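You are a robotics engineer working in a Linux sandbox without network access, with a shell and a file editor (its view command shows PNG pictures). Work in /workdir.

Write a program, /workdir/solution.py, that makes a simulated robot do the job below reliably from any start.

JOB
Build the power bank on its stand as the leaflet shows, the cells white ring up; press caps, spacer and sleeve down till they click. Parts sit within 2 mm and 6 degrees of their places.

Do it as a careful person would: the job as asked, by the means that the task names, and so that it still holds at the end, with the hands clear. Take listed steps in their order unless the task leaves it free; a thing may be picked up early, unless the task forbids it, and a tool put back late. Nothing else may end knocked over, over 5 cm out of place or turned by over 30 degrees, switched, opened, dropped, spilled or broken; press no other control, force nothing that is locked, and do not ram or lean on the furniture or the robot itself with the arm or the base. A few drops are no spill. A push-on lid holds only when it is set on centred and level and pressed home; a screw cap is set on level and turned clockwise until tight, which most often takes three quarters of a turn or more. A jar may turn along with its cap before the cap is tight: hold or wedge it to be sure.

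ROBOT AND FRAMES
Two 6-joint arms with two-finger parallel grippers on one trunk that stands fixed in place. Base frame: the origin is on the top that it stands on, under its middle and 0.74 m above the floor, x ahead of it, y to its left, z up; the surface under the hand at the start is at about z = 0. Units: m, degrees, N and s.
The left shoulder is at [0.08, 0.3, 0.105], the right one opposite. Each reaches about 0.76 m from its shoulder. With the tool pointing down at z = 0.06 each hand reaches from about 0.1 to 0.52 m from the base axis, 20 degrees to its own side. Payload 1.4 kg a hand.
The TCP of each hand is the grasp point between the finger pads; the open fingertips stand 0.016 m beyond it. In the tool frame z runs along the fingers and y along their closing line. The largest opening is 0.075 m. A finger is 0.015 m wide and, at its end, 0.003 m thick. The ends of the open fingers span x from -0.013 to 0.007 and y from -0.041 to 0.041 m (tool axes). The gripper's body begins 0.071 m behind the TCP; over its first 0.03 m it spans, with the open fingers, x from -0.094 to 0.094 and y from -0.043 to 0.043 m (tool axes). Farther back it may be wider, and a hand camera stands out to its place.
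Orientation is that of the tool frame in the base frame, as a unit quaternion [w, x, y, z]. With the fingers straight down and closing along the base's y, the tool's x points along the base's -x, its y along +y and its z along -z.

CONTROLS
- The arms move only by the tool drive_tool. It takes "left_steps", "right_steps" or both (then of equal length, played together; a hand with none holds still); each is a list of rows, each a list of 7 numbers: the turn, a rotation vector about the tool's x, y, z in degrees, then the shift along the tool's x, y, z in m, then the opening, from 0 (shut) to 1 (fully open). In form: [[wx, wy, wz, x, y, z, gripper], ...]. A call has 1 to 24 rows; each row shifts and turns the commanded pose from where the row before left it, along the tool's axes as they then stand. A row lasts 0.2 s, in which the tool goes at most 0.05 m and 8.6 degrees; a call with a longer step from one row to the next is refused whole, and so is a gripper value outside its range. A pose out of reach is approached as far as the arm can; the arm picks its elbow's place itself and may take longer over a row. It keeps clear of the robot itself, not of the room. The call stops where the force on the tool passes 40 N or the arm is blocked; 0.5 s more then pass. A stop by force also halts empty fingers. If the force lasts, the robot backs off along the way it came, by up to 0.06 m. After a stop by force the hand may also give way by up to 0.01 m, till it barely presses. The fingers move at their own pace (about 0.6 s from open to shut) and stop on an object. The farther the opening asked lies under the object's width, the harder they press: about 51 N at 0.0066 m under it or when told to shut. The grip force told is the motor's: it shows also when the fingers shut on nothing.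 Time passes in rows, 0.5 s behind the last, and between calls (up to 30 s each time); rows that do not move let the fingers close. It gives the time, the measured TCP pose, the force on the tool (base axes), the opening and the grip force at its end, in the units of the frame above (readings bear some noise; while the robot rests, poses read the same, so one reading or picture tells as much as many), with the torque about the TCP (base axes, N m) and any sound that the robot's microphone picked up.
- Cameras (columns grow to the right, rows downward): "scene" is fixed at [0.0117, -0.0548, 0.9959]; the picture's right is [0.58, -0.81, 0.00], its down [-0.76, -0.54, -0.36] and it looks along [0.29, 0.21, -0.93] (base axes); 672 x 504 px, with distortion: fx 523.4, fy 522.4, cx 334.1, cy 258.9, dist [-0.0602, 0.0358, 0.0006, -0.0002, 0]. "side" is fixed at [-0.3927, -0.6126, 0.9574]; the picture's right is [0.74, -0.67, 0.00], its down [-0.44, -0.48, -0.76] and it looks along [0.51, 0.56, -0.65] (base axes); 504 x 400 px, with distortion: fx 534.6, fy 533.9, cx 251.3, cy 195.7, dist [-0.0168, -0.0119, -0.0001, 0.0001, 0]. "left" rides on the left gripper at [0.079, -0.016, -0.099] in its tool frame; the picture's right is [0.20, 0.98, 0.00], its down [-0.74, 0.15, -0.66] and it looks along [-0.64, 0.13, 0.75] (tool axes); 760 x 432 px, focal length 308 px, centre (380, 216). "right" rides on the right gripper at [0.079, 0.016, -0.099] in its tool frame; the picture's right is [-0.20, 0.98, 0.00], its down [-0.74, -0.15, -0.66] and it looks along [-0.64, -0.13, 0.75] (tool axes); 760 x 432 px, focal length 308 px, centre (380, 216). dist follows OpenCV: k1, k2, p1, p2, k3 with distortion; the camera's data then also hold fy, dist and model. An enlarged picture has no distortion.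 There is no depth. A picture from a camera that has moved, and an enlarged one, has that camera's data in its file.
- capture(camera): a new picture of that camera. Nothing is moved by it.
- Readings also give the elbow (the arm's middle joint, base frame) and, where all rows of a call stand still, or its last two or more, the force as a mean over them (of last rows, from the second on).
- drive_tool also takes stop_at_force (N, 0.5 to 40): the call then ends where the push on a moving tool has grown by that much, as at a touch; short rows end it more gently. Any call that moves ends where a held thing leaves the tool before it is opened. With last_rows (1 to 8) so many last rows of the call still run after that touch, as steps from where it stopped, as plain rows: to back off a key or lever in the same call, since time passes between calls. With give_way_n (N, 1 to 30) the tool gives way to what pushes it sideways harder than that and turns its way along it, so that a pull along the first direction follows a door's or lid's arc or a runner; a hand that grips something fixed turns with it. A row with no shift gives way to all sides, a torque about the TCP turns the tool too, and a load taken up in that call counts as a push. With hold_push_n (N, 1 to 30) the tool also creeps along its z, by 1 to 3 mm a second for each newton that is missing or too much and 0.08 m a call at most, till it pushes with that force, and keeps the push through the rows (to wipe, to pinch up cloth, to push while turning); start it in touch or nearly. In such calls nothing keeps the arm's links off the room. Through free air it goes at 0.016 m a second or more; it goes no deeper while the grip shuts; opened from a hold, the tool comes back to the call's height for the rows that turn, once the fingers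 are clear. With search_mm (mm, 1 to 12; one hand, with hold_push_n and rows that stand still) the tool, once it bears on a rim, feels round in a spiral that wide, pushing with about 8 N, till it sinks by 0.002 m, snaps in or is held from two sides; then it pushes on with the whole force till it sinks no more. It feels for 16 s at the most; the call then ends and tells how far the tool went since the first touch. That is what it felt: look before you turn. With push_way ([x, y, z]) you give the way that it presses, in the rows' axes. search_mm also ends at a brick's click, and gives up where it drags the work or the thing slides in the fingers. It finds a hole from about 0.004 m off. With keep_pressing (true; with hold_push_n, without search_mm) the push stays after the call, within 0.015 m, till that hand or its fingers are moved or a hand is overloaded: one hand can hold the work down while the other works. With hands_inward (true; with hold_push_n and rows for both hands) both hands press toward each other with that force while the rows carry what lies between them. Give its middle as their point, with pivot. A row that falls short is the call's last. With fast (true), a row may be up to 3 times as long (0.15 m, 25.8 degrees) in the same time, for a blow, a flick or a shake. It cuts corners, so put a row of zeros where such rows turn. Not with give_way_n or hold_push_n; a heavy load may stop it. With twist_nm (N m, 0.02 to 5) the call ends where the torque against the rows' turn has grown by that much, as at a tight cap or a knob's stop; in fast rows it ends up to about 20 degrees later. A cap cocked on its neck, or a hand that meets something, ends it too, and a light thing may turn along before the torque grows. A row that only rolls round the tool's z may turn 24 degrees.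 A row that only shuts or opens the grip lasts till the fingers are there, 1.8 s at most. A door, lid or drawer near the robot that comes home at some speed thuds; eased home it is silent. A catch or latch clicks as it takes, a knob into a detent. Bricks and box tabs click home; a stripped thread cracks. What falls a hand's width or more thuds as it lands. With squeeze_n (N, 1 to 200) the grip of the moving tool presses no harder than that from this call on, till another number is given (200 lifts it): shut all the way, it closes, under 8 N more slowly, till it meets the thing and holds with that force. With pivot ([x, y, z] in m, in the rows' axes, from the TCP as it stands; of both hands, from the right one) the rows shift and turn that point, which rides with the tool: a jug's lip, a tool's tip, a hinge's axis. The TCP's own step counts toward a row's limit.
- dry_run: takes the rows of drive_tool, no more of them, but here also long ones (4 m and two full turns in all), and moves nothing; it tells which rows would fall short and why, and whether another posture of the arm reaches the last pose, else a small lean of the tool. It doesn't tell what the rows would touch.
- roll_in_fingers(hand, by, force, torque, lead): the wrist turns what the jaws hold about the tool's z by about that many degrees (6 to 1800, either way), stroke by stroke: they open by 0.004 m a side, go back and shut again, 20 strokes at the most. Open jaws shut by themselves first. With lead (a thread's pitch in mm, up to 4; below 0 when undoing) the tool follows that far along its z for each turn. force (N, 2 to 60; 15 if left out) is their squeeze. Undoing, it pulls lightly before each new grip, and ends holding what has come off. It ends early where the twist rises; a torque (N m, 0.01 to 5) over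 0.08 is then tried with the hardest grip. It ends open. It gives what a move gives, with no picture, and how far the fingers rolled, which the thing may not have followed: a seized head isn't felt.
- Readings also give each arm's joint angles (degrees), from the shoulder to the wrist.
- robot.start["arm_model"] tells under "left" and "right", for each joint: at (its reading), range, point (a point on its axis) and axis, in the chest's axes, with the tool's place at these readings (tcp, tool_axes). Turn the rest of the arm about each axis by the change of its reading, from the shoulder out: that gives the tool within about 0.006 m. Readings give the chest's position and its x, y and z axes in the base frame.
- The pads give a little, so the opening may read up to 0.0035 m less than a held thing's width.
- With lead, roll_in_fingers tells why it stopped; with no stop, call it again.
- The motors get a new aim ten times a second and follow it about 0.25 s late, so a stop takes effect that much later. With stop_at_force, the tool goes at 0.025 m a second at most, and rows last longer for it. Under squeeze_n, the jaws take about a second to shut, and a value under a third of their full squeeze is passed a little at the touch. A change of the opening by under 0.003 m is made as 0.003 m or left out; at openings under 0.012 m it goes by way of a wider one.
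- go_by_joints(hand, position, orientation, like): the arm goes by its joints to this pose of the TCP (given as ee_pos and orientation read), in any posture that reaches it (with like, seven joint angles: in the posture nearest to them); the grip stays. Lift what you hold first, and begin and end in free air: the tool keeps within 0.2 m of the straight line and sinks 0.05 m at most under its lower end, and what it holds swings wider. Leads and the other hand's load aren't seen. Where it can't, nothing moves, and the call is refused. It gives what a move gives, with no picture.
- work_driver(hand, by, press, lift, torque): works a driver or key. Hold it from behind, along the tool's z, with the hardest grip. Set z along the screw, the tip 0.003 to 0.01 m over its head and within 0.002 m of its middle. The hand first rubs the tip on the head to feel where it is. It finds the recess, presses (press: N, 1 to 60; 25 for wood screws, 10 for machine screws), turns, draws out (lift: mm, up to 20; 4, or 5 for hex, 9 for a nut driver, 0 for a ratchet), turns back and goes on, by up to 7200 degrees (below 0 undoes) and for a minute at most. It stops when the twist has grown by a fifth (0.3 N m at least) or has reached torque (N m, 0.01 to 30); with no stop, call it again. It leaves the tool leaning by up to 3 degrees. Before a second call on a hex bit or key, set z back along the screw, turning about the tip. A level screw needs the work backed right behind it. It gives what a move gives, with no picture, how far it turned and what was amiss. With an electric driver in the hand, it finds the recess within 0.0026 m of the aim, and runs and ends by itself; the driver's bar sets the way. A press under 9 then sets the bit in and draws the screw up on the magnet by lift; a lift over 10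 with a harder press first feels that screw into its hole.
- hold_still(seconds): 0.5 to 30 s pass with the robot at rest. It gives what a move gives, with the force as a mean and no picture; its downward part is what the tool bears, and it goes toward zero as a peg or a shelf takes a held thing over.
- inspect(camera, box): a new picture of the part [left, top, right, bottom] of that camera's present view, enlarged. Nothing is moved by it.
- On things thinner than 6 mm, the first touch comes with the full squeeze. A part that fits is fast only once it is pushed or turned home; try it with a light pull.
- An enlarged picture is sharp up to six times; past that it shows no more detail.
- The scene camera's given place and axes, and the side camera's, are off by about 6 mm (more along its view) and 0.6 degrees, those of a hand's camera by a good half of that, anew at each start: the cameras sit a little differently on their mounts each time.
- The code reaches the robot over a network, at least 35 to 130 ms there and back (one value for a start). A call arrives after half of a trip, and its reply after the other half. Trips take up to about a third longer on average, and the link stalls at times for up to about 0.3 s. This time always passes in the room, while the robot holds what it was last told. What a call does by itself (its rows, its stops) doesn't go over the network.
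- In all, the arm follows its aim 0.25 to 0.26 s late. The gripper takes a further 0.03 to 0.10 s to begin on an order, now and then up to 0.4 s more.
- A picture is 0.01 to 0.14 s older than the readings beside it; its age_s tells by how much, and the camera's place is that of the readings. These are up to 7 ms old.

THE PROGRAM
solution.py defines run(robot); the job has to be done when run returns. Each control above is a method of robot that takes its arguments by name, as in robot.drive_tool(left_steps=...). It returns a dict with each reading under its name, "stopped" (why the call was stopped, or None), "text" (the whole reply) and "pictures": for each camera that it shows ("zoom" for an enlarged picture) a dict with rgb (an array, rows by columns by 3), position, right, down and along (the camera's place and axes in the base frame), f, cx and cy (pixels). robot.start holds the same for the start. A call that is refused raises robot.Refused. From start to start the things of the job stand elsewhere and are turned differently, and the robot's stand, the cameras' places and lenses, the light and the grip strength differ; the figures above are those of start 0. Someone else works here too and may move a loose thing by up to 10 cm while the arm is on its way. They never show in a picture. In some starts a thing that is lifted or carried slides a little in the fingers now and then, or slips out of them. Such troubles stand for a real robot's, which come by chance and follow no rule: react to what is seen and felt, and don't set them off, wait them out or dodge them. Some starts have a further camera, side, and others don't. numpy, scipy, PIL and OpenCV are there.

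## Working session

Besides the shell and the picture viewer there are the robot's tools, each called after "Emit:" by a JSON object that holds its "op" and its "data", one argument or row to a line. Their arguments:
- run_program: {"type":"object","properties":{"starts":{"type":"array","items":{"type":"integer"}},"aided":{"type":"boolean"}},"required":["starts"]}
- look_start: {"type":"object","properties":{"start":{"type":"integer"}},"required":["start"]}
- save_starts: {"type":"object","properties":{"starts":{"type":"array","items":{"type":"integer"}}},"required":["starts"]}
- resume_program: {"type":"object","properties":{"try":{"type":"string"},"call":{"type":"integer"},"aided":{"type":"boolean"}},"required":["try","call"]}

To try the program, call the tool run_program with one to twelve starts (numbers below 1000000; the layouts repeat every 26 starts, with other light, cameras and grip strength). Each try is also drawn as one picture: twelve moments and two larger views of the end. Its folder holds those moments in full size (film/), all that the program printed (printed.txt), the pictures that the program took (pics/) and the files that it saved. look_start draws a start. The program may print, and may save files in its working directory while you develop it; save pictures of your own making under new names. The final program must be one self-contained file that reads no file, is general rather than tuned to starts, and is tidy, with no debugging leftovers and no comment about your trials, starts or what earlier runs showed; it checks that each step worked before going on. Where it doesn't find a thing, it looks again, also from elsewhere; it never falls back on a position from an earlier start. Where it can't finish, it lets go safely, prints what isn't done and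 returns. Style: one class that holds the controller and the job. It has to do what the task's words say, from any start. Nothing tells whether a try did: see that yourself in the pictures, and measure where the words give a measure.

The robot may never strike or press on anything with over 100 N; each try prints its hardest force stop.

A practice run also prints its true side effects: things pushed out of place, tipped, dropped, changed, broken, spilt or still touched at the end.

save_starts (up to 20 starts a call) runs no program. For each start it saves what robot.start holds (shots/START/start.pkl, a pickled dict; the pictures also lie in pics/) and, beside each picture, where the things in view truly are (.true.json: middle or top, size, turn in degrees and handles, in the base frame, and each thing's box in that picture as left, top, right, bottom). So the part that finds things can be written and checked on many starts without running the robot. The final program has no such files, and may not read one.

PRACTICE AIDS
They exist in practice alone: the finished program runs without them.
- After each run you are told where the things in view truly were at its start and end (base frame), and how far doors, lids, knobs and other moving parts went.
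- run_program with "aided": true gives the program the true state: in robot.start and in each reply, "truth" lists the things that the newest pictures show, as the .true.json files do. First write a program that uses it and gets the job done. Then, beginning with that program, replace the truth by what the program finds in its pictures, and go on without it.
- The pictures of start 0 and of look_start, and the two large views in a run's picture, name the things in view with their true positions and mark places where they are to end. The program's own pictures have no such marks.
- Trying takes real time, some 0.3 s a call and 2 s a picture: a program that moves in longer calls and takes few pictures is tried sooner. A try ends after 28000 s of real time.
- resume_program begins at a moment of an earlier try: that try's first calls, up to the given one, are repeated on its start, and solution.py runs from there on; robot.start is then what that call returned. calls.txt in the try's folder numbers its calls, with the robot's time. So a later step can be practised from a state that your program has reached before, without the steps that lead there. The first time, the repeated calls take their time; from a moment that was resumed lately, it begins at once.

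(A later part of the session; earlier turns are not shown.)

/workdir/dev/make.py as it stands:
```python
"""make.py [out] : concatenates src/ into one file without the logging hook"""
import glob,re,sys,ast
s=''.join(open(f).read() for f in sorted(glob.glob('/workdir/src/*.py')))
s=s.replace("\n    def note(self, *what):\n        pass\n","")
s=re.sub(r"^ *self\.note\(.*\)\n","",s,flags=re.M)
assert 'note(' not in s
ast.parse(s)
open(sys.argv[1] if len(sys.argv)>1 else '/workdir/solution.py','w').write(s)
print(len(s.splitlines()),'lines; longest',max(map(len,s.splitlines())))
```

Emit:
{"op": "run_program", "data": {
  "starts": [200,201,202,203,204,205,206,207,208,209,210,211]
}}

```text
start 200: the program ran to its end; ended at 1128 s after 665 calls; force stops 0; side effects: none; picture: runs/062_start200/film.png
truly, at the start (base frame, m): steel assembly stand middle [0.363, 0.243, 0.009], turned -59.0 degrees; copper contact plate middle [0.194, 0.476, 0.015], turned -103.0 degrees; purple round cell middle [0.433, 0.385, 0.033], turned -172.0 degrees; purple round cell middle [0.213, -0.026, 0.033], turned 63.0 degrees; purple round cell middle [0.228, 0.132, 0.033], turned 165.0 degrees; purple round cell middle [0.464, 0.233, 0.033], turned 106.0 degrees; purple round cell middle [0.22, 0.09, 0.033], turned 99.0 degrees; red cell bridge middle [0.28, 0.554, 0.011], turned -103.0 degrees; green charger board middle [0.303, 0.451, 0.018], turned -103.0 degrees; black foot cap middle [0.139, 0.488, 0.018], turned -103.0 degrees; white cell spacer middle [0.175, 0.208, 0.011], turned 127.0 degrees; blue metal sleeve middle [0.443, 0.024, 0.015], turned 87.0 degrees; grey top cap middle [0.278, 0.019, 0.004], turned 79.0 degrees; orange dust cap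 middle [0.199, 0.014, 0.005], turned -64.0 degrees; orange dust cap middle [0.387, -0.1, 0.005], turned -19.0 degrees; teal phone back middle [0.324, -0.29, 0.031], turned -90.0 degrees
truly, at the end (base frame, m): steel assembly stand middle [0.38, 0.225, 0.009], turned -59.0 degrees; purple round cell middle [0.357, 0.261, 0.055], turned -148.0 degrees; purple round cell middle [0.369, 0.243, 0.055], turned 10.0 degrees; purple round cell middle [0.391, 0.207, 0.055], turned 91.0 degrees; purple round cell middle [0.38, 0.225, 0.055], turned 21.0 degrees; purple round cell middle [0.401, 0.189, 0.055], turned -16.0 degrees; green charger board middle [0.379, 0.225, 0.095], turned 121.0 degrees; black foot cap middle [0.38, 0.225, 0.019], turned 121.0 degrees; white cell spacer middle [0.38, 0.225, 0.032], turned -59.0 degrees; blue metal sleeve middle [0.38, 0.225, 0.062], turned 121.0 degrees; grey top cap middle [0.38, 0.225, 0.105], turned 121.0 degrees; orange dust cap middle [0.366, 0.247, 0.108], turned -60.0 degrees; orange dust cap middle [0.393, 0.202, 0.108], turned -60.0 degrees; long parts board middle [0.221, 0.47, 0.007], turned -103.0 degrees; teal phone back middle [0.324, -0.29, 0.031], turned -90.0 degrees; new socket board middle [0.289, -0.155, 0.015], turned -90.0 degrees
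spacer: the right arm was stopped: stopped in row 1 (right hand): the held thing left the tool; the commanded pose is now the measured one
cell: the cell does not go in
cell: the left arm was stopped: stopped in row 6 (left hand): the held thing left the tool; the commanded pose is now the measured one
The power bank is built.

start 201: the program ran to its end; ended at 1132 s after 1158 calls; force stops 0; side effects: none; picture: runs/062_start201/film.png
truly, at the start (base frame, m): steel assembly stand middle [0.241, 0.49, 0.009], turned -103.0 degrees; copper contact plate middle [0.158, 0.699, 0.015], turned -82.0 degrees; purple round cell middle [0.359, 0.514, 0.033], turned 162.0 degrees; purple round cell middle [0.156, 0.17, 0.033], turned -12.0 degrees; purple round cell middle [0.356, 0.43, 0.033], turned 30.0 degrees; purple round cell middle [0.187, 0.32, 0.033], turned 79.0 degrees; purple round cell middle [0.32, 0.15, 0.033], turned 166.0 degrees; red cell bridge middle [0.097, 0.426, 0.008], turned 1.0 degrees; green charger board middle [0.269, 0.714, 0.018], turned -82.0 degrees; black foot cap middle [0.103, 0.691, 0.018], turned -82.0 degrees; white cell spacer middle [0.402, 0.453, 0.011], turned -91.0 degrees; blue metal sleeve middle [0.378, 0.251, 0.043], turned -94.0 degrees; grey top cap middle [0.11, 0.548, 0.004], turned -31.0 degrees; orange dust cap middle [0.423, 0.192, 0.005], turned -90.0 degrees; orange dust cap middle [0.196, 0.263, 0.005], turned -126.0 degrees; long parts board middle [0.186, 0.702, 0.007], turned -82.0 degrees
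truly, at the end (base frame, m): steel assembly stand middle [0.241, 0.49, 0.009], turned -103.0 degrees; copper contact plate middle [0.241, 0.491, 0.021], turned -104.0 degrees; purple round cell middle [0.236, 0.47, 0.055], turned 169.0 degrees; purple round cell middle [0.241, 0.491, 0.055], turned -132.0 degrees; purple round cell middle [0.251, 0.531, 0.055], turned 34.0 degrees; purple round cell middle [0.231, 0.45, 0.055], turned -161.0 degrees; purple round cell middle [0.246, 0.511, 0.055], turned -34.0 degrees; red cell bridge middle [0.097, 0.426, 0.008], turned 1.0 degrees; green charger board middle [0.269, 0.714, 0.018], turned -82.0 degrees; black foot cap middle [0.241, 0.49, 0.019], turned -103.0 degrees; white cell spacer middle [0.241, 0.49, 0.032], turned -103.0 degrees; blue metal sleeve middle [0.378, 0.251, 0.043], turned -94.0 degrees; grey top cap middle [0.11, 0.548, 0.004], turned -31.0 degrees; orange dust cap middle [0.423, 0.192, 0.005], turned -90.0 degrees; orange dust cap middle [0.196, 0.263, 0.005], turned -126.0 degrees; new socket board middle [0.239, 0.095, 0.015], turned -90.0 degrees
bridge: a place cannot be seen from close by
bridge: no bridge is in sight
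bridge: a place cannot be seen from close by
bridge: no bridge is in sight
bridge: a place cannot be seen from close by
bridge: a place cannot be seen from close by
bridge: no bridge is in sight
bridge: a place cannot be seen from close by
bridge: no bridge is in sight
Giving up: the bridge could not be fitted.
Not fitted: bridge, board, sleeve, top cap, dust cap.

start 202: the program ran to its end; ended at 1289 s after 814 calls; force stops 0; side effects: none; picture: runs/062_start202/film.png
truly, at the start (base frame, m): steel assembly stand middle [0.294, 0.167, 0.009], turned -86.0 degrees; copper contact plate middle [0.311, 0.379, 0.015], turned -88.0 degrees; purple round cell middle [0.452, 0.174, 0.033], turned 5.0 degrees; purple round cell middle [0.42, 0.131, 0.033], turned 148.0 degrees; purple round cell middle [0.272, -0.022, 0.033], turned -119.0 degrees; purple round cell middle [0.303, -0.144, 0.033], turned 120.0 degrees; purple round cell middle [0.441, -0.053, 0.033], turned -107.0 degrees; red cell bridge middle [0.367, 0.381, 0.013], turned -88.0 degrees; green charger board middle [0.423, 0.382, 0.018], turned -88.0 degrees; black foot cap middle [0.255, 0.378, 0.018], turned -88.0 degrees; white cell spacer middle [0.155, 0.262, 0.011], turned -68.0 degrees; blue metal sleeve middle [0.142, 0.038, 0.015], turned 151.0 degrees; grey top cap middle [0.136, -0.114, 0.004], turned -14.0 degrees; orange dust cap middle [0.475, -0.127, 0.005], turned 81.0 degrees; orange dust cap middle [0.255, -0.084, 0.005], turned -149.0 degrees; teal phone back middle [0.324, -0.39, 0.031], turned -90.0 degrees
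truly, at the end (base frame, m): steel assembly stand middle [0.294, 0.167, 0.009], turned -86.0 degrees; copper contact plate middle [0.294, 0.167, 0.021], turned -85.0 degrees; purple round cell middle [0.294, 0.167, 0.055], turned 54.0 degrees; purple round cell middle [0.296, 0.146, 0.055], turned -165.0 degrees; purple round cell middle [0.297, 0.125, 0.055], turned 125.0 degrees; purple round cell middle [0.292, 0.188, 0.055], turned 84.0 degrees; purple round cell middle [0.291, 0.209, 0.055], turned -149.0 degrees; red cell bridge middle [0.294, 0.167, 0.087], turned -85.0 degrees; green charger board middle [0.294, 0.167, 0.095], turned 95.0 degrees; black foot cap middle [0.294, 0.167, 0.019], turned 94.0 degrees; white cell spacer middle [0.294, 0.167, 0.032], turned 95.0 degrees; blue metal sleeve middle [0.294, 0.167, 0.062], turned 95.0 degrees; grey top cap middle [0.294, 0.167, 0.105], turned -85.0 degrees; orange dust cap middle [0.296, 0.141, 0.108], turned 95.0 degrees; orange dust cap middle [0.292, 0.193, 0.108], turned -85.0 degrees; long parts board middle [0.339, 0.38, 0.007], turned -88.0 degrees
plate: the left arm was stopped: stopped in row 24 (left hand): the held thing left the tool; the commanded pose is now the measured one
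spacer: the right arm would meet the robot
bridge: the left arm was stopped: stopped in row 6 (left hand): the held thing left the tool; the commanded pose is now the measured one
sleeve: the left arm was stopped: stopped in row 16 (left hand): the held thing left the tool; the commanded pose is now the measured one
top cap: the left arm was stopped: stopped in row 11 (left hand): the held thing left the tool; the commanded pose is now the measured one
dust cap: the right arm was stopped: stopped in row 13 (right hand): the held thing left the tool; the commanded pose is now the measured one
dust cap: the dust cap was not gripped well
dust cap: the dust cap is not where it was set down
The power bank is built.

start 203: the program ran to its end; ended at 712 s after 505 calls; force stops 0; side effects: none; picture: runs/062_start203/film.png
truly, at the start (base frame, m): steel assembly stand middle [0.232, 0.281, 0.009], turned 172.0 degrees; copper contact plate middle [0.298, 0.466, 0.015], turned -100.0 degrees; purple round cell middle [0.054, 0.069, 0.033], turned 85.0 degrees; purple round cell middle [0.1, -0.079, 0.033], turned 6.0 degrees; purple round cell middle [0.367, 0.304, 0.033], turned 6.0 degrees; purple round cell middle [0.489, 0.0, 0.033], turned -167.0 degrees; purple round cell middle [0.422, 0.188, 0.033], turned -131.0 degrees; red cell bridge middle [0.427, 0.295, 0.008], turned 70.0 degrees; green charger board middle [0.408, 0.448, 0.018], turned -100.0 degrees; black foot cap middle [0.243, 0.476, 0.018], turned -100.0 degrees; white cell spacer middle [0.157, 0.092, 0.011], turned -6.0 degrees; blue metal sleeve middle [0.424, 0.026, 0.043], turned -83.0 degrees; grey top cap middle [0.44, 0.168, 0.004], turned 47.0 degrees;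 orange dust cap middle [0.18, 0.135, 0.005], turned 46.0 degrees; orange dust cap middle [0.241, -0.032, 0.005], turned -23.0 degrees; teal phone back middle [0.324, -0.29, 0.031], turned -90.0 degrees
truly, at the end (base frame, m): steel assembly stand middle [0.232, 0.281, 0.009], turned 172.0 degrees; copper contact plate middle [0.232, 0.281, 0.021], turned 172.0 degrees; purple round cell middle [0.211, 0.284, 0.055], turned 85.0 degrees; purple round cell middle [0.232, 0.282, 0.055], turned 10.0 degrees; purple round cell middle [0.273, 0.276, 0.055], turned -62.0 degrees; purple round cell middle [0.19, 0.287, 0.055], turned 9.0 degrees; purple round cell middle [0.253, 0.278, 0.055], turned -164.0 degrees; red cell bridge middle [0.232, 0.281, 0.087], turned -8.0 degrees; green charger board middle [0.232, 0.281, 0.095], turned 172.0 degrees; black foot cap middle [0.232, 0.281, 0.019], turned 172.0 degrees; white cell spacer middle [0.232, 0.281, 0.032], turned -8.0 degrees; blue metal sleeve middle [0.232, 0.281, 0.062], turned -8.0 degrees; grey top cap middle [0.232, 0.281, 0.105], turned 172.0 degrees; orange dust cap middle [0.258, 0.278, 0.108], turned -7.0 degrees; orange dust cap middle [0.206, 0.285, 0.108], turned -7.0 degrees; long parts board middle [0.326, 0.462, 0.007], turned -100.0 degrees
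The power bank is built.

start 204: the program ran to its end; ended at 876 s after 536 calls; force stops 0; side effects: none; picture: runs/062_start204/film.png
truly, at the start (base frame, m): steel assembly stand middle [0.206, 0.341, 0.009], turned 94.0 degrees; copper contact plate middle [0.3, 0.552, 0.015], turned -76.0 degrees; purple round cell middle [0.312, 0.286, 0.033], turned -157.0 degrees; purple round cell middle [0.484, 0.066, 0.033], turned 85.0 degrees; purple round cell middle [0.26, 0.212, 0.033], turned -64.0 degrees; purple round cell middle [0.418, 0.43, 0.033], turned -82.0 degrees; purple round cell middle [0.431, 0.266, 0.033], turned 24.0 degrees; red cell bridge middle [0.075, 0.55, 0.008], turned 67.0 degrees; green charger board middle [0.408, 0.578, 0.018], turned -76.0 degrees; black foot cap middle [0.245, 0.539, 0.018], turned -76.0 degrees; white cell spacer middle [0.266, 0.096, 0.011], turned -53.0 degrees; blue metal sleeve middle [0.348, 0.381, 0.015], turned -90.0 degrees; grey top cap middle [0.042, 0.145, 0.004], turned -10.0 degrees; orange dust cap middle [0.087, 0.031, 0.005], turned 30.0 degrees; orange dust cap middle [0.204, -0.008, 0.005], turned -148.0 degrees; teal phone back middle [0.324, -0.19, 0.031], turned -90.0 degrees
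truly, at the end (base frame, m): steel assembly stand middle [0.206, 0.341, 0.009], turned 94.0 degrees; copper contact plate middle [0.206, 0.341, 0.021], turned -86.0 degrees; purple round cell middle [0.204, 0.362, 0.055], turned -56.0 degrees; purple round cell middle [0.209, 0.299, 0.055], turned -34.0 degrees; purple round cell middle [0.203, 0.383, 0.055], turned 113.0 degrees; purple round cell middle [0.207, 0.32, 0.055], turned 95.0 degrees; purple round cell middle [0.206, 0.341, 0.055], turned 73.0 degrees; red cell bridge middle [0.206, 0.341, 0.087], turned 94.0 degrees; green charger board middle [0.206, 0.341, 0.095], turned 94.0 degrees; black foot cap middle [0.206, 0.341, 0.019], turned -86.0 degrees; white cell spacer middle [0.206, 0.341, 0.032], turned 94.0 degrees; blue metal sleeve middle [0.206, 0.341, 0.062], turned 94.0 degrees; grey top cap middle [0.206, 0.341, 0.105], turned 94.0 degrees; orange dust cap middle [0.208, 0.315, 0.108], turned -86.0 degrees; orange dust cap middle [0.204, 0.367, 0.108], turned -86.0 degrees; long parts board middle [0.327, 0.559, 0.007], turned -76.0 degrees
sleeve: the left arm was stopped: stopped in row 24 (left hand): the held thing left the tool; the commanded pose is now the measured one
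The power bank is built.

start 205: the program ran to its end; ended at 802 s after 480 calls; force stops 0; side effects: none; picture: runs/062_start205/film.png
truly, at the start (base frame, m): steel assembly stand middle [0.315, 0.148, 0.009], turned 98.0 degrees; copper contact plate middle [0.259, 0.344, 0.015], turned -85.0 degrees; purple round cell middle [0.235, -0.059, 0.033], turned -90.0 degrees; purple round cell middle [0.138, -0.085, 0.033], turned 78.0 degrees; purple round cell middle [0.141, -0.131, 0.033], turned -151.0 degrees; purple round cell middle [0.464, -0.19, 0.033], turned 124.0 degrees; purple round cell middle [0.474, -0.108, 0.033], turned -23.0 degrees; red cell bridge middle [0.111, 0.169, 0.008], turned -175.0 degrees; green charger board middle [0.371, 0.354, 0.018], turned -85.0 degrees; black foot cap middle [0.203, 0.339, 0.018], turned -85.0 degrees; white cell spacer middle [0.472, 0.197, 0.011], turned 93.0 degrees; blue metal sleeve middle [0.42, -0.038, 0.043], turned -90.0 degrees; grey top cap middle [0.098, 0.089, 0.004], turned 10.0 degrees; orange dust cap middle [0.423, 0.18, 0.005], turned -18.0 degrees; orange dust cap middle [0.429, 0.091, 0.005], turned -43.0 degrees; teal phone back middle [0.324, -0.39, 0.031], turned -90.0 degrees
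truly, at the end (base frame, m): steel assembly stand middle [0.315, 0.148, 0.009], turned 98.0 degrees; copper contact plate middle [0.315, 0.148, 0.021], turned 98.0 degrees; purple round cell middle [0.318, 0.127, 0.055], turned -5.0 degrees; purple round cell middle [0.321, 0.107, 0.055], turned 13.0 degrees; purple round cell middle [0.315, 0.148, 0.055], turned 97.0 degrees; purple round cell middle [0.312, 0.169, 0.055], turned -85.0 degrees; purple round cell middle [0.309, 0.19, 0.055], turned 56.0 degrees; red cell bridge middle [0.315, 0.148, 0.087], turned 98.0 degrees; green charger board middle [0.315, 0.148, 0.095], turned 98.0 degrees; black foot cap middle [0.315, 0.148, 0.019], turned 98.0 degrees; white cell spacer middle [0.315, 0.148, 0.032], turned 98.0 degrees; blue metal sleeve middle [0.315, 0.148, 0.062], turned -82.0 degrees; grey top cap middle [0.315, 0.148, 0.105], turned 98.0 degrees; orange dust cap middle [0.318, 0.122, 0.108], turned -84.0 degrees; orange dust cap middle [0.311, 0.174, 0.108], turned -82.0 degrees; long parts board middle [0.287, 0.346, 0.007], turned -85.0 degrees
The power bank is built.

start 206: the program ran to its end; ended at 1018 s after 569 calls; force stops 0; side effects: none; picture: runs/062_start206/film.png
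truly, at the start (base frame, m): steel assembly stand middle [0.404, 0.04, 0.009], turned 24.0 degrees; copper contact plate middle [0.295, 0.282, 0.015], turned -90.0 degrees; purple round cell middle [0.411, -0.31, 0.033], turned -80.0 degrees; purple round cell middle [0.262, 0.126, 0.033], turned -52.0 degrees; purple round cell middle [0.484, -0.252, 0.033], turned -3.0 degrees; purple round cell middle [0.286, -0.207, 0.033], turned -118.0 degrees; purple round cell middle [0.212, -0.057, 0.033], turned 90.0 degrees; red cell bridge middle [0.157, 0.112, 0.008], turned -149.0 degrees; green charger board middle [0.407, 0.283, 0.018], turned -90.0 degrees; black foot cap middle [0.239, 0.282, 0.018], turned -90.0 degrees; white cell spacer middle [0.179, -0.246, 0.011], turned 169.0 degrees; blue metal sleeve middle [0.441, -0.136, 0.043], turned -93.0 degrees; grey top cap middle [0.226, -0.005, 0.004], turned 171.0 degrees; orange dust cap middle [0.189, -0.316, 0.005], turned -86.0 degrees; orange dust cap middle [0.274, -0.067, 0.005], turned 21.0 degrees; long parts board middle [0.323, 0.283, 0.007], turned -90.0 degrees
truly, at the end (base frame, m): steel assembly stand middle [0.404, 0.04, 0.009], turned 24.0 degrees; copper contact plate middle [0.404, 0.04, 0.021], turned -156.0 degrees; purple round cell middle [0.442, 0.057, 0.055], turned -152.0 degrees; purple round cell middle [0.366, 0.023, 0.055], turned -96.0 degrees; purple round cell middle [0.423, 0.048, 0.055], turned -17.0 degrees; purple round cell middle [0.404, 0.04, 0.055], turned -36.0 degrees; purple round cell middle [0.385, 0.031, 0.055], turned 117.0 degrees; red cell bridge middle [0.404, 0.04, 0.087], turned 24.0 degrees; green charger board middle [0.404, 0.04, 0.095], turned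 24.0 degrees; black foot cap middle [0.404, 0.04, 0.019], turned -156.0 degrees; white cell spacer middle [0.404, 0.04, 0.032], turned 24.0 degrees; blue metal sleeve middle [0.404, 0.04, 0.062], turned -156.0 degrees; grey top cap middle [0.404, 0.04, 0.105], turned 24.0 degrees; orange dust cap middle [0.428, 0.05, 0.108], turned 24.0 degrees; orange dust cap middle [0.38, 0.029, 0.108], turned 24.0 degrees; long parts board middle [0.323, 0.283, 0.007], turned -90.0 degrees
dust cap: the right arm was stopped: stopped in row 24 (right hand): the held thing left the tool; the commanded pose is now the measured one
The power bank is built.

start 207: the program ran to its end; ended at 846 s after 530 calls; force stops 0; side effects: none; picture: runs/062_start207/film.png
truly, at the start (base frame, m): steel assembly stand middle [0.264, 0.1, 0.009], turned -90.0 degrees; copper contact plate middle [0.259, 0.317, 0.015], turned -96.0 degrees; purple round cell middle [0.393, 0.065, 0.033], turned 36.0 degrees; purple round cell middle [0.185, -0.212, 0.033], turned 161.0 degrees; purple round cell middle [0.331, 0.035, 0.033], turned 92.0 degrees; purple round cell middle [0.377, -0.138, 0.033], turned -107.0 degrees; purple round cell middle [0.14, 0.103, 0.033], turned 151.0 degrees; red cell bridge middle [0.386, 0.164, 0.008], turned -126.0 degrees; green charger board middle [0.37, 0.304, 0.018], turned -96.0 degrees; black foot cap middle [0.203, 0.323, 0.018], turned -96.0 degrees; white cell spacer middle [0.06, -0.145, 0.011], turned -60.0 degrees; blue metal sleeve middle [0.186, -0.119, 0.015], turned 176.0 degrees; grey top cap middle [0.058, 0.141, 0.004], turned -67.0 degrees; orange dust cap middle [0.266, -0.211, 0.005], turned 62.0 degrees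; orange dust cap middle [0.21, -0.011, 0.005], turned -109.0 degrees; red parts bin middle [0.544, 0.397, 0.063], turned -94.0 degrees
truly, at the end (base frame, m): steel assembly stand middle [0.264, 0.1, 0.009], turned -90.0 degrees; copper contact plate middle [0.264, 0.1, 0.021], turned 90.0 degrees; purple round cell middle [0.264, 0.1, 0.055], turned 87.0 degrees; purple round cell middle [0.264, 0.079, 0.055], turned 43.0 degrees; purple round cell middle [0.264, 0.058, 0.055], turned -176.0 degrees; red cell bridge middle [0.264, 0.1, 0.087], turned -90.0 degrees; green charger board middle [0.264, 0.1, 0.095], turned -90.0 degrees; black foot cap middle [0.264, 0.1, 0.019], turned 90.0 degrees; white cell spacer middle [0.264, 0.1, 0.032], turned -90.0 degrees; blue metal sleeve middle [0.264, 0.1, 0.062], turned 90.0 degrees; grey top cap middle [0.264, 0.1, 0.105], turned -90.0 degrees; orange dust cap middle [0.264, 0.074, 0.108], turned 89.0 degrees; orange dust cap middle [0.264, 0.126, 0.108], turned -90.0 degrees; long parts board middle [0.286, 0.314, 0.007], turned -96.0 degrees; teal phone back middle [0.274, -0.44, 0.031], turned -90.0 degrees; new socket board middle [0.239, -0.305, 0.015], turned -90.0 degrees
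board: the left arm is blocked
The power bank is built.

start 208: the program ran to its end; ended at 828 s after 509 calls; force stops 0; side effects: none; picture: runs/062_start208/film.png
truly, at the start (base frame, m): steel assembly stand middle [0.276, 0.114, 0.009], turned -171.0 degrees; copper contact plate middle [0.26, 0.334, 0.015], turned -116.0 degrees; purple round cell middle [0.047, 0.105, 0.033], turned 92.0 degrees; purple round cell middle [0.416, -0.122, 0.033], turned -12.0 degrees; purple round cell middle [0.447, 0.064, 0.033], turned 91.0 degrees; purple round cell middle [0.386, 0.137, 0.033], turned 151.0 degrees; purple round cell middle [0.454, 0.113, 0.033], turned 128.0 degrees; red cell bridge middle [0.466, 0.3, 0.008], turned -89.0 degrees; green charger board middle [0.361, 0.285, 0.018], turned -116.0 degrees; black foot cap middle [0.21, 0.358, 0.018], turned -116.0 degrees; white cell spacer middle [0.112, -0.001, 0.011], turned -58.0 degrees; blue metal sleeve middle [0.455, -0.024, 0.043], turned -94.0 degrees; grey top cap middle [0.205, -0.016, 0.004], turned -119.0 degrees; orange dust cap middle [0.258, -0.11, 0.005], turned 24.0 degrees; orange dust cap middle [0.125, 0.169, 0.005], turned -95.0 degrees; teal phone back middle [0.324, -0.39, 0.031], turned -90.0 degrees
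truly, at the end (base frame, m): steel assembly stand middle [0.276, 0.114, 0.009], turned -171.0 degrees; copper contact plate middle [0.276, 0.114, 0.021], turned -170.0 degrees; purple round cell middle [0.235, 0.107, 0.055], turned -50.0 degrees; purple round cell middle [0.255, 0.111, 0.055], turned 23.0 degrees; purple round cell middle [0.297, 0.117, 0.055], turned -119.0 degrees; purple round cell middle [0.276, 0.114, 0.055], turned -90.0 degrees; red cell bridge middle [0.276, 0.114, 0.087], turned 9.0 degrees; green charger board middle [0.276, 0.114, 0.095], turned 9.0 degrees; black foot cap middle [0.276, 0.114, 0.019], turned -171.0 degrees; white cell spacer middle [0.276, 0.114, 0.032], turned 9.0 degrees; blue metal sleeve middle [0.276, 0.114, 0.062], turned 9.0 degrees; grey top cap middle [0.276, 0.114, 0.105], turned 9.0 degrees; orange dust cap middle [0.251, 0.11, 0.108], turned 8.0 degrees; orange dust cap middle [0.302, 0.118, 0.108], turned 11.0 degrees; long parts board middle [0.285, 0.321, 0.007], turned -116.0 degrees; teal phone back middle [0.324, -0.39, 0.031], turned -90.0 degrees
bridge: the left fingers have landed on something
dust cap: the left arm was stopped: stopped in row 2 (left hand): the held thing left the tool; the commanded pose is now the measured one
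The power bank is built.

start 209: the program ran to its end; ended at 896 s after 521 calls; force stops 0; side effects: none; picture: runs/062_start209/film.png
truly, at the start (base frame, m): steel assembly stand middle [0.281, 0.144, 0.009], turned 89.0 degrees; copper contact plate middle [0.244, 0.339, 0.015], turned -101.0 degrees; purple round cell middle [0.206, 0.196, 0.033], turned 35.0 degrees; purple round cell middle [0.276, -0.154, 0.033], turned -83.0 degrees; purple round cell middle [0.242, -0.079, 0.033], turned 174.0 degrees; purple round cell middle [0.368, 0.077, 0.033], turned 75.0 degrees; purple round cell middle [0.297, -0.052, 0.033], turned -24.0 degrees; red cell bridge middle [0.444, 0.143, 0.008], turned 62.0 degrees; green charger board middle [0.354, 0.319, 0.018], turned -101.0 degrees; black foot cap middle [0.189, 0.35, 0.018], turned -101.0 degrees; white cell spacer middle [0.441, -0.136, 0.011], turned -135.0 degrees; blue metal sleeve middle [0.17, -0.16, 0.015], turned 4.0 degrees; grey top cap middle [0.189, 0.002, 0.004], turned 163.0 degrees; orange dust cap middle [0.109, 0.181, 0.005], turned 170.0 degrees; orange dust cap middle [0.133, -0.069, 0.005], turned -91.0 degrees; teal phone back middle [0.324, -0.39, 0.031], turned -90.0 degrees
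truly, at the end (base frame, m): steel assembly stand middle [0.281, 0.144, 0.009], turned 89.0 degrees; copper contact plate middle [0.281, 0.143, 0.021], turned 89.0 degrees; purple round cell middle [0.28, 0.102, 0.055], turned 64.0 degrees; purple round cell middle [0.282, 0.186, 0.055], turned -113.0 degrees; purple round cell middle [0.281, 0.144, 0.055], turned -103.0 degrees; purple round cell middle [0.281, 0.123, 0.055], turned -53.0 degrees; purple round cell middle [0.282, 0.165, 0.055], turned 47.0 degrees; red cell bridge middle [0.281, 0.144, 0.087], turned 89.0 degrees; green charger board middle [0.281, 0.144, 0.095], turned 89.0 degrees; black foot cap middle [0.281, 0.144, 0.019], turned 89.0 degrees; white cell spacer middle [0.281, 0.144, 0.032], turned -91.0 degrees; blue metal sleeve middle [0.281, 0.144, 0.062], turned -91.0 degrees; grey top cap middle [0.281, 0.144, 0.105], turned 89.0 degrees; orange dust cap middle [0.282, 0.17, 0.108], turned -92.0 degrees; orange dust cap middle [0.281, 0.118, 0.108], turned -92.0 degrees; long parts board middle [0.271, 0.334, 0.007], turned -101.0 degrees
spacer: the spacer is not where it was
The power bank is built.

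start 210: the program ran to its end; ended at 897 s after 523 calls; force stops 0; side effects: none; picture: runs/062_start210/film.png
truly, at the start (base frame, m): steel assembly stand middle [0.301, 0.261, 0.009], turned -92.0 degrees; copper contact plate middle [0.209, 0.465, 0.015], turned -84.0 degrees; purple round cell middle [0.212, -0.078, 0.033], turned 80.0 degrees; purple round cell middle [0.283, 0.053, 0.033], turned -93.0 degrees; purple round cell middle [0.141, 0.137, 0.033], turned -8.0 degrees; purple round cell middle [0.164, 0.002, 0.033], turned 98.0 degrees; purple round cell middle [0.126, 0.182, 0.033], turned -138.0 degrees; red cell bridge middle [0.193, 0.174, 0.008], turned -97.0 degrees; green charger board middle [0.32, 0.478, 0.018], turned -84.0 degrees; black foot cap middle [0.153, 0.459, 0.018], turned -84.0 degrees; white cell spacer middle [0.412, 0.278, 0.011], turned -64.0 degrees; blue metal sleeve middle [0.438, 0.111, 0.015], turned 113.0 degrees; grey top cap middle [0.141, 0.066, 0.004], turned 12.0 degrees; orange dust cap middle [0.531, -0.021, 0.005], turned 69.0 degrees; orange dust cap middle [0.18, 0.275, 0.005], turned 147.0 degrees; teal phone back middle [0.324, -0.29, 0.031], turned -90.0 degrees
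truly, at the end (base frame, m): steel assembly stand middle [0.301, 0.26, 0.009], turned -92.0 degrees; purple round cell middle [0.299, 0.218, 0.055], turned 129.0 degrees; purple round cell middle [0.302, 0.26, 0.055], turned 88.0 degrees; purple round cell middle [0.303, 0.302, 0.055], turned 19.0 degrees; purple round cell middle [0.302, 0.281, 0.055], turned -114.0 degrees; red cell bridge middle [0.301, 0.26, 0.087], turned 87.0 degrees; green charger board middle [0.302, 0.26, 0.095], turned 87.0 degrees; white cell spacer middle [0.301, 0.26, 0.032], turned 87.0 degrees; blue metal sleeve middle [0.301, 0.26, 0.062], turned -93.0 degrees; grey top cap middle [0.301, 0.26, 0.105], turned -93.0 degrees; orange dust cap middle [0.303, 0.286, 0.108], turned 88.0 degrees; orange dust cap middle [0.3, 0.234, 0.108], turned -92.0 degrees; long parts board middle [0.237, 0.468, 0.007], turned -84.0 degrees; teal phone back middle [0.324, -0.29, 0.031], turned -90.0 degrees; new socket board middle [0.289, -0.155, 0.015], turned -90.0 degrees; small parts board middle [0.289, -0.155, 0.007], turned -90.0 degrees
The power bank is built.

start 211: the program ran to its end; ended at 746 s after 454 calls; force stops 0; side effects: none; picture: runs/062_start211/film.png
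truly, at the start (base frame, m): steel assembly stand middle [0.344, 0.017, 0.009], turned 171.0 degrees; copper contact plate middle [0.31, 0.269, 0.015], turned -64.0 degrees; purple round cell middle [0.209, -0.342, 0.033], turned 149.0 degrees; purple round cell middle [0.22, -0.251, 0.033], turned -8.0 degrees; purple round cell middle [0.238, -0.086, 0.033], turned 64.0 degrees; purple round cell middle [0.517, -0.208, 0.033], turned 88.0 degrees; purple round cell middle [0.46, -0.06, 0.033], turned 162.0 degrees; red cell bridge middle [0.254, 0.128, 0.008], turned 10.0 degrees; green charger board middle [0.41, 0.319, 0.018], turned -64.0 degrees; black foot cap middle [0.259, 0.244, 0.018], turned -64.0 degrees; white cell spacer middle [0.114, 0.006, 0.011], turned 109.0 degrees; blue metal sleeve middle [0.421, -0.2, 0.043], turned -84.0 degrees; grey top cap middle [0.128, -0.16, 0.004], turned -98.0 degrees; orange dust cap middle [0.408, -0.288, 0.005], turned 164.0 degrees; orange dust cap middle [0.235, 0.036, 0.005], turned -135.0 degrees; long parts board middle [0.335, 0.282, 0.007], turned -64.0 degrees
truly, at the end (base frame, m): steel assembly stand middle [0.344, 0.017, 0.009], turned 171.0 degrees; copper contact plate middle [0.344, 0.017, 0.021], turned -9.0 degrees; purple round cell middle [0.344, 0.017, 0.055], turned 10.0 degrees; purple round cell middle [0.323, 0.02, 0.055], turned 164.0 degrees; purple round cell middle [0.302, 0.023, 0.055], turned 78.0 degrees; purple round cell middle [0.365, 0.013, 0.055], turned 92.0 degrees; red cell bridge middle [0.344, 0.017, 0.087], turned -9.0 degrees; green charger board middle [0.344, 0.017, 0.095], turned -9.0 degrees; black foot cap middle [0.344, 0.017, 0.019], turned -9.0 degrees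; white cell spacer middle [0.344, 0.017, 0.032], turned 171.0 degrees; blue metal sleeve middle [0.344, 0.017, 0.062], turned -9.0 degrees; grey top cap middle [0.344, 0.017, 0.105], turned -9.0 degrees; orange dust cap middle [0.369, 0.012, 0.108], turned 171.0 degrees; orange dust cap middle [0.318, 0.021, 0.108], turned -10.0 degrees; long parts board middle [0.335, 0.282, 0.007], turned -64.0 degrees; teal phone back middle [0.324, -0.49, 0.031], turned -90.0 degrees
The power bank is built.
```

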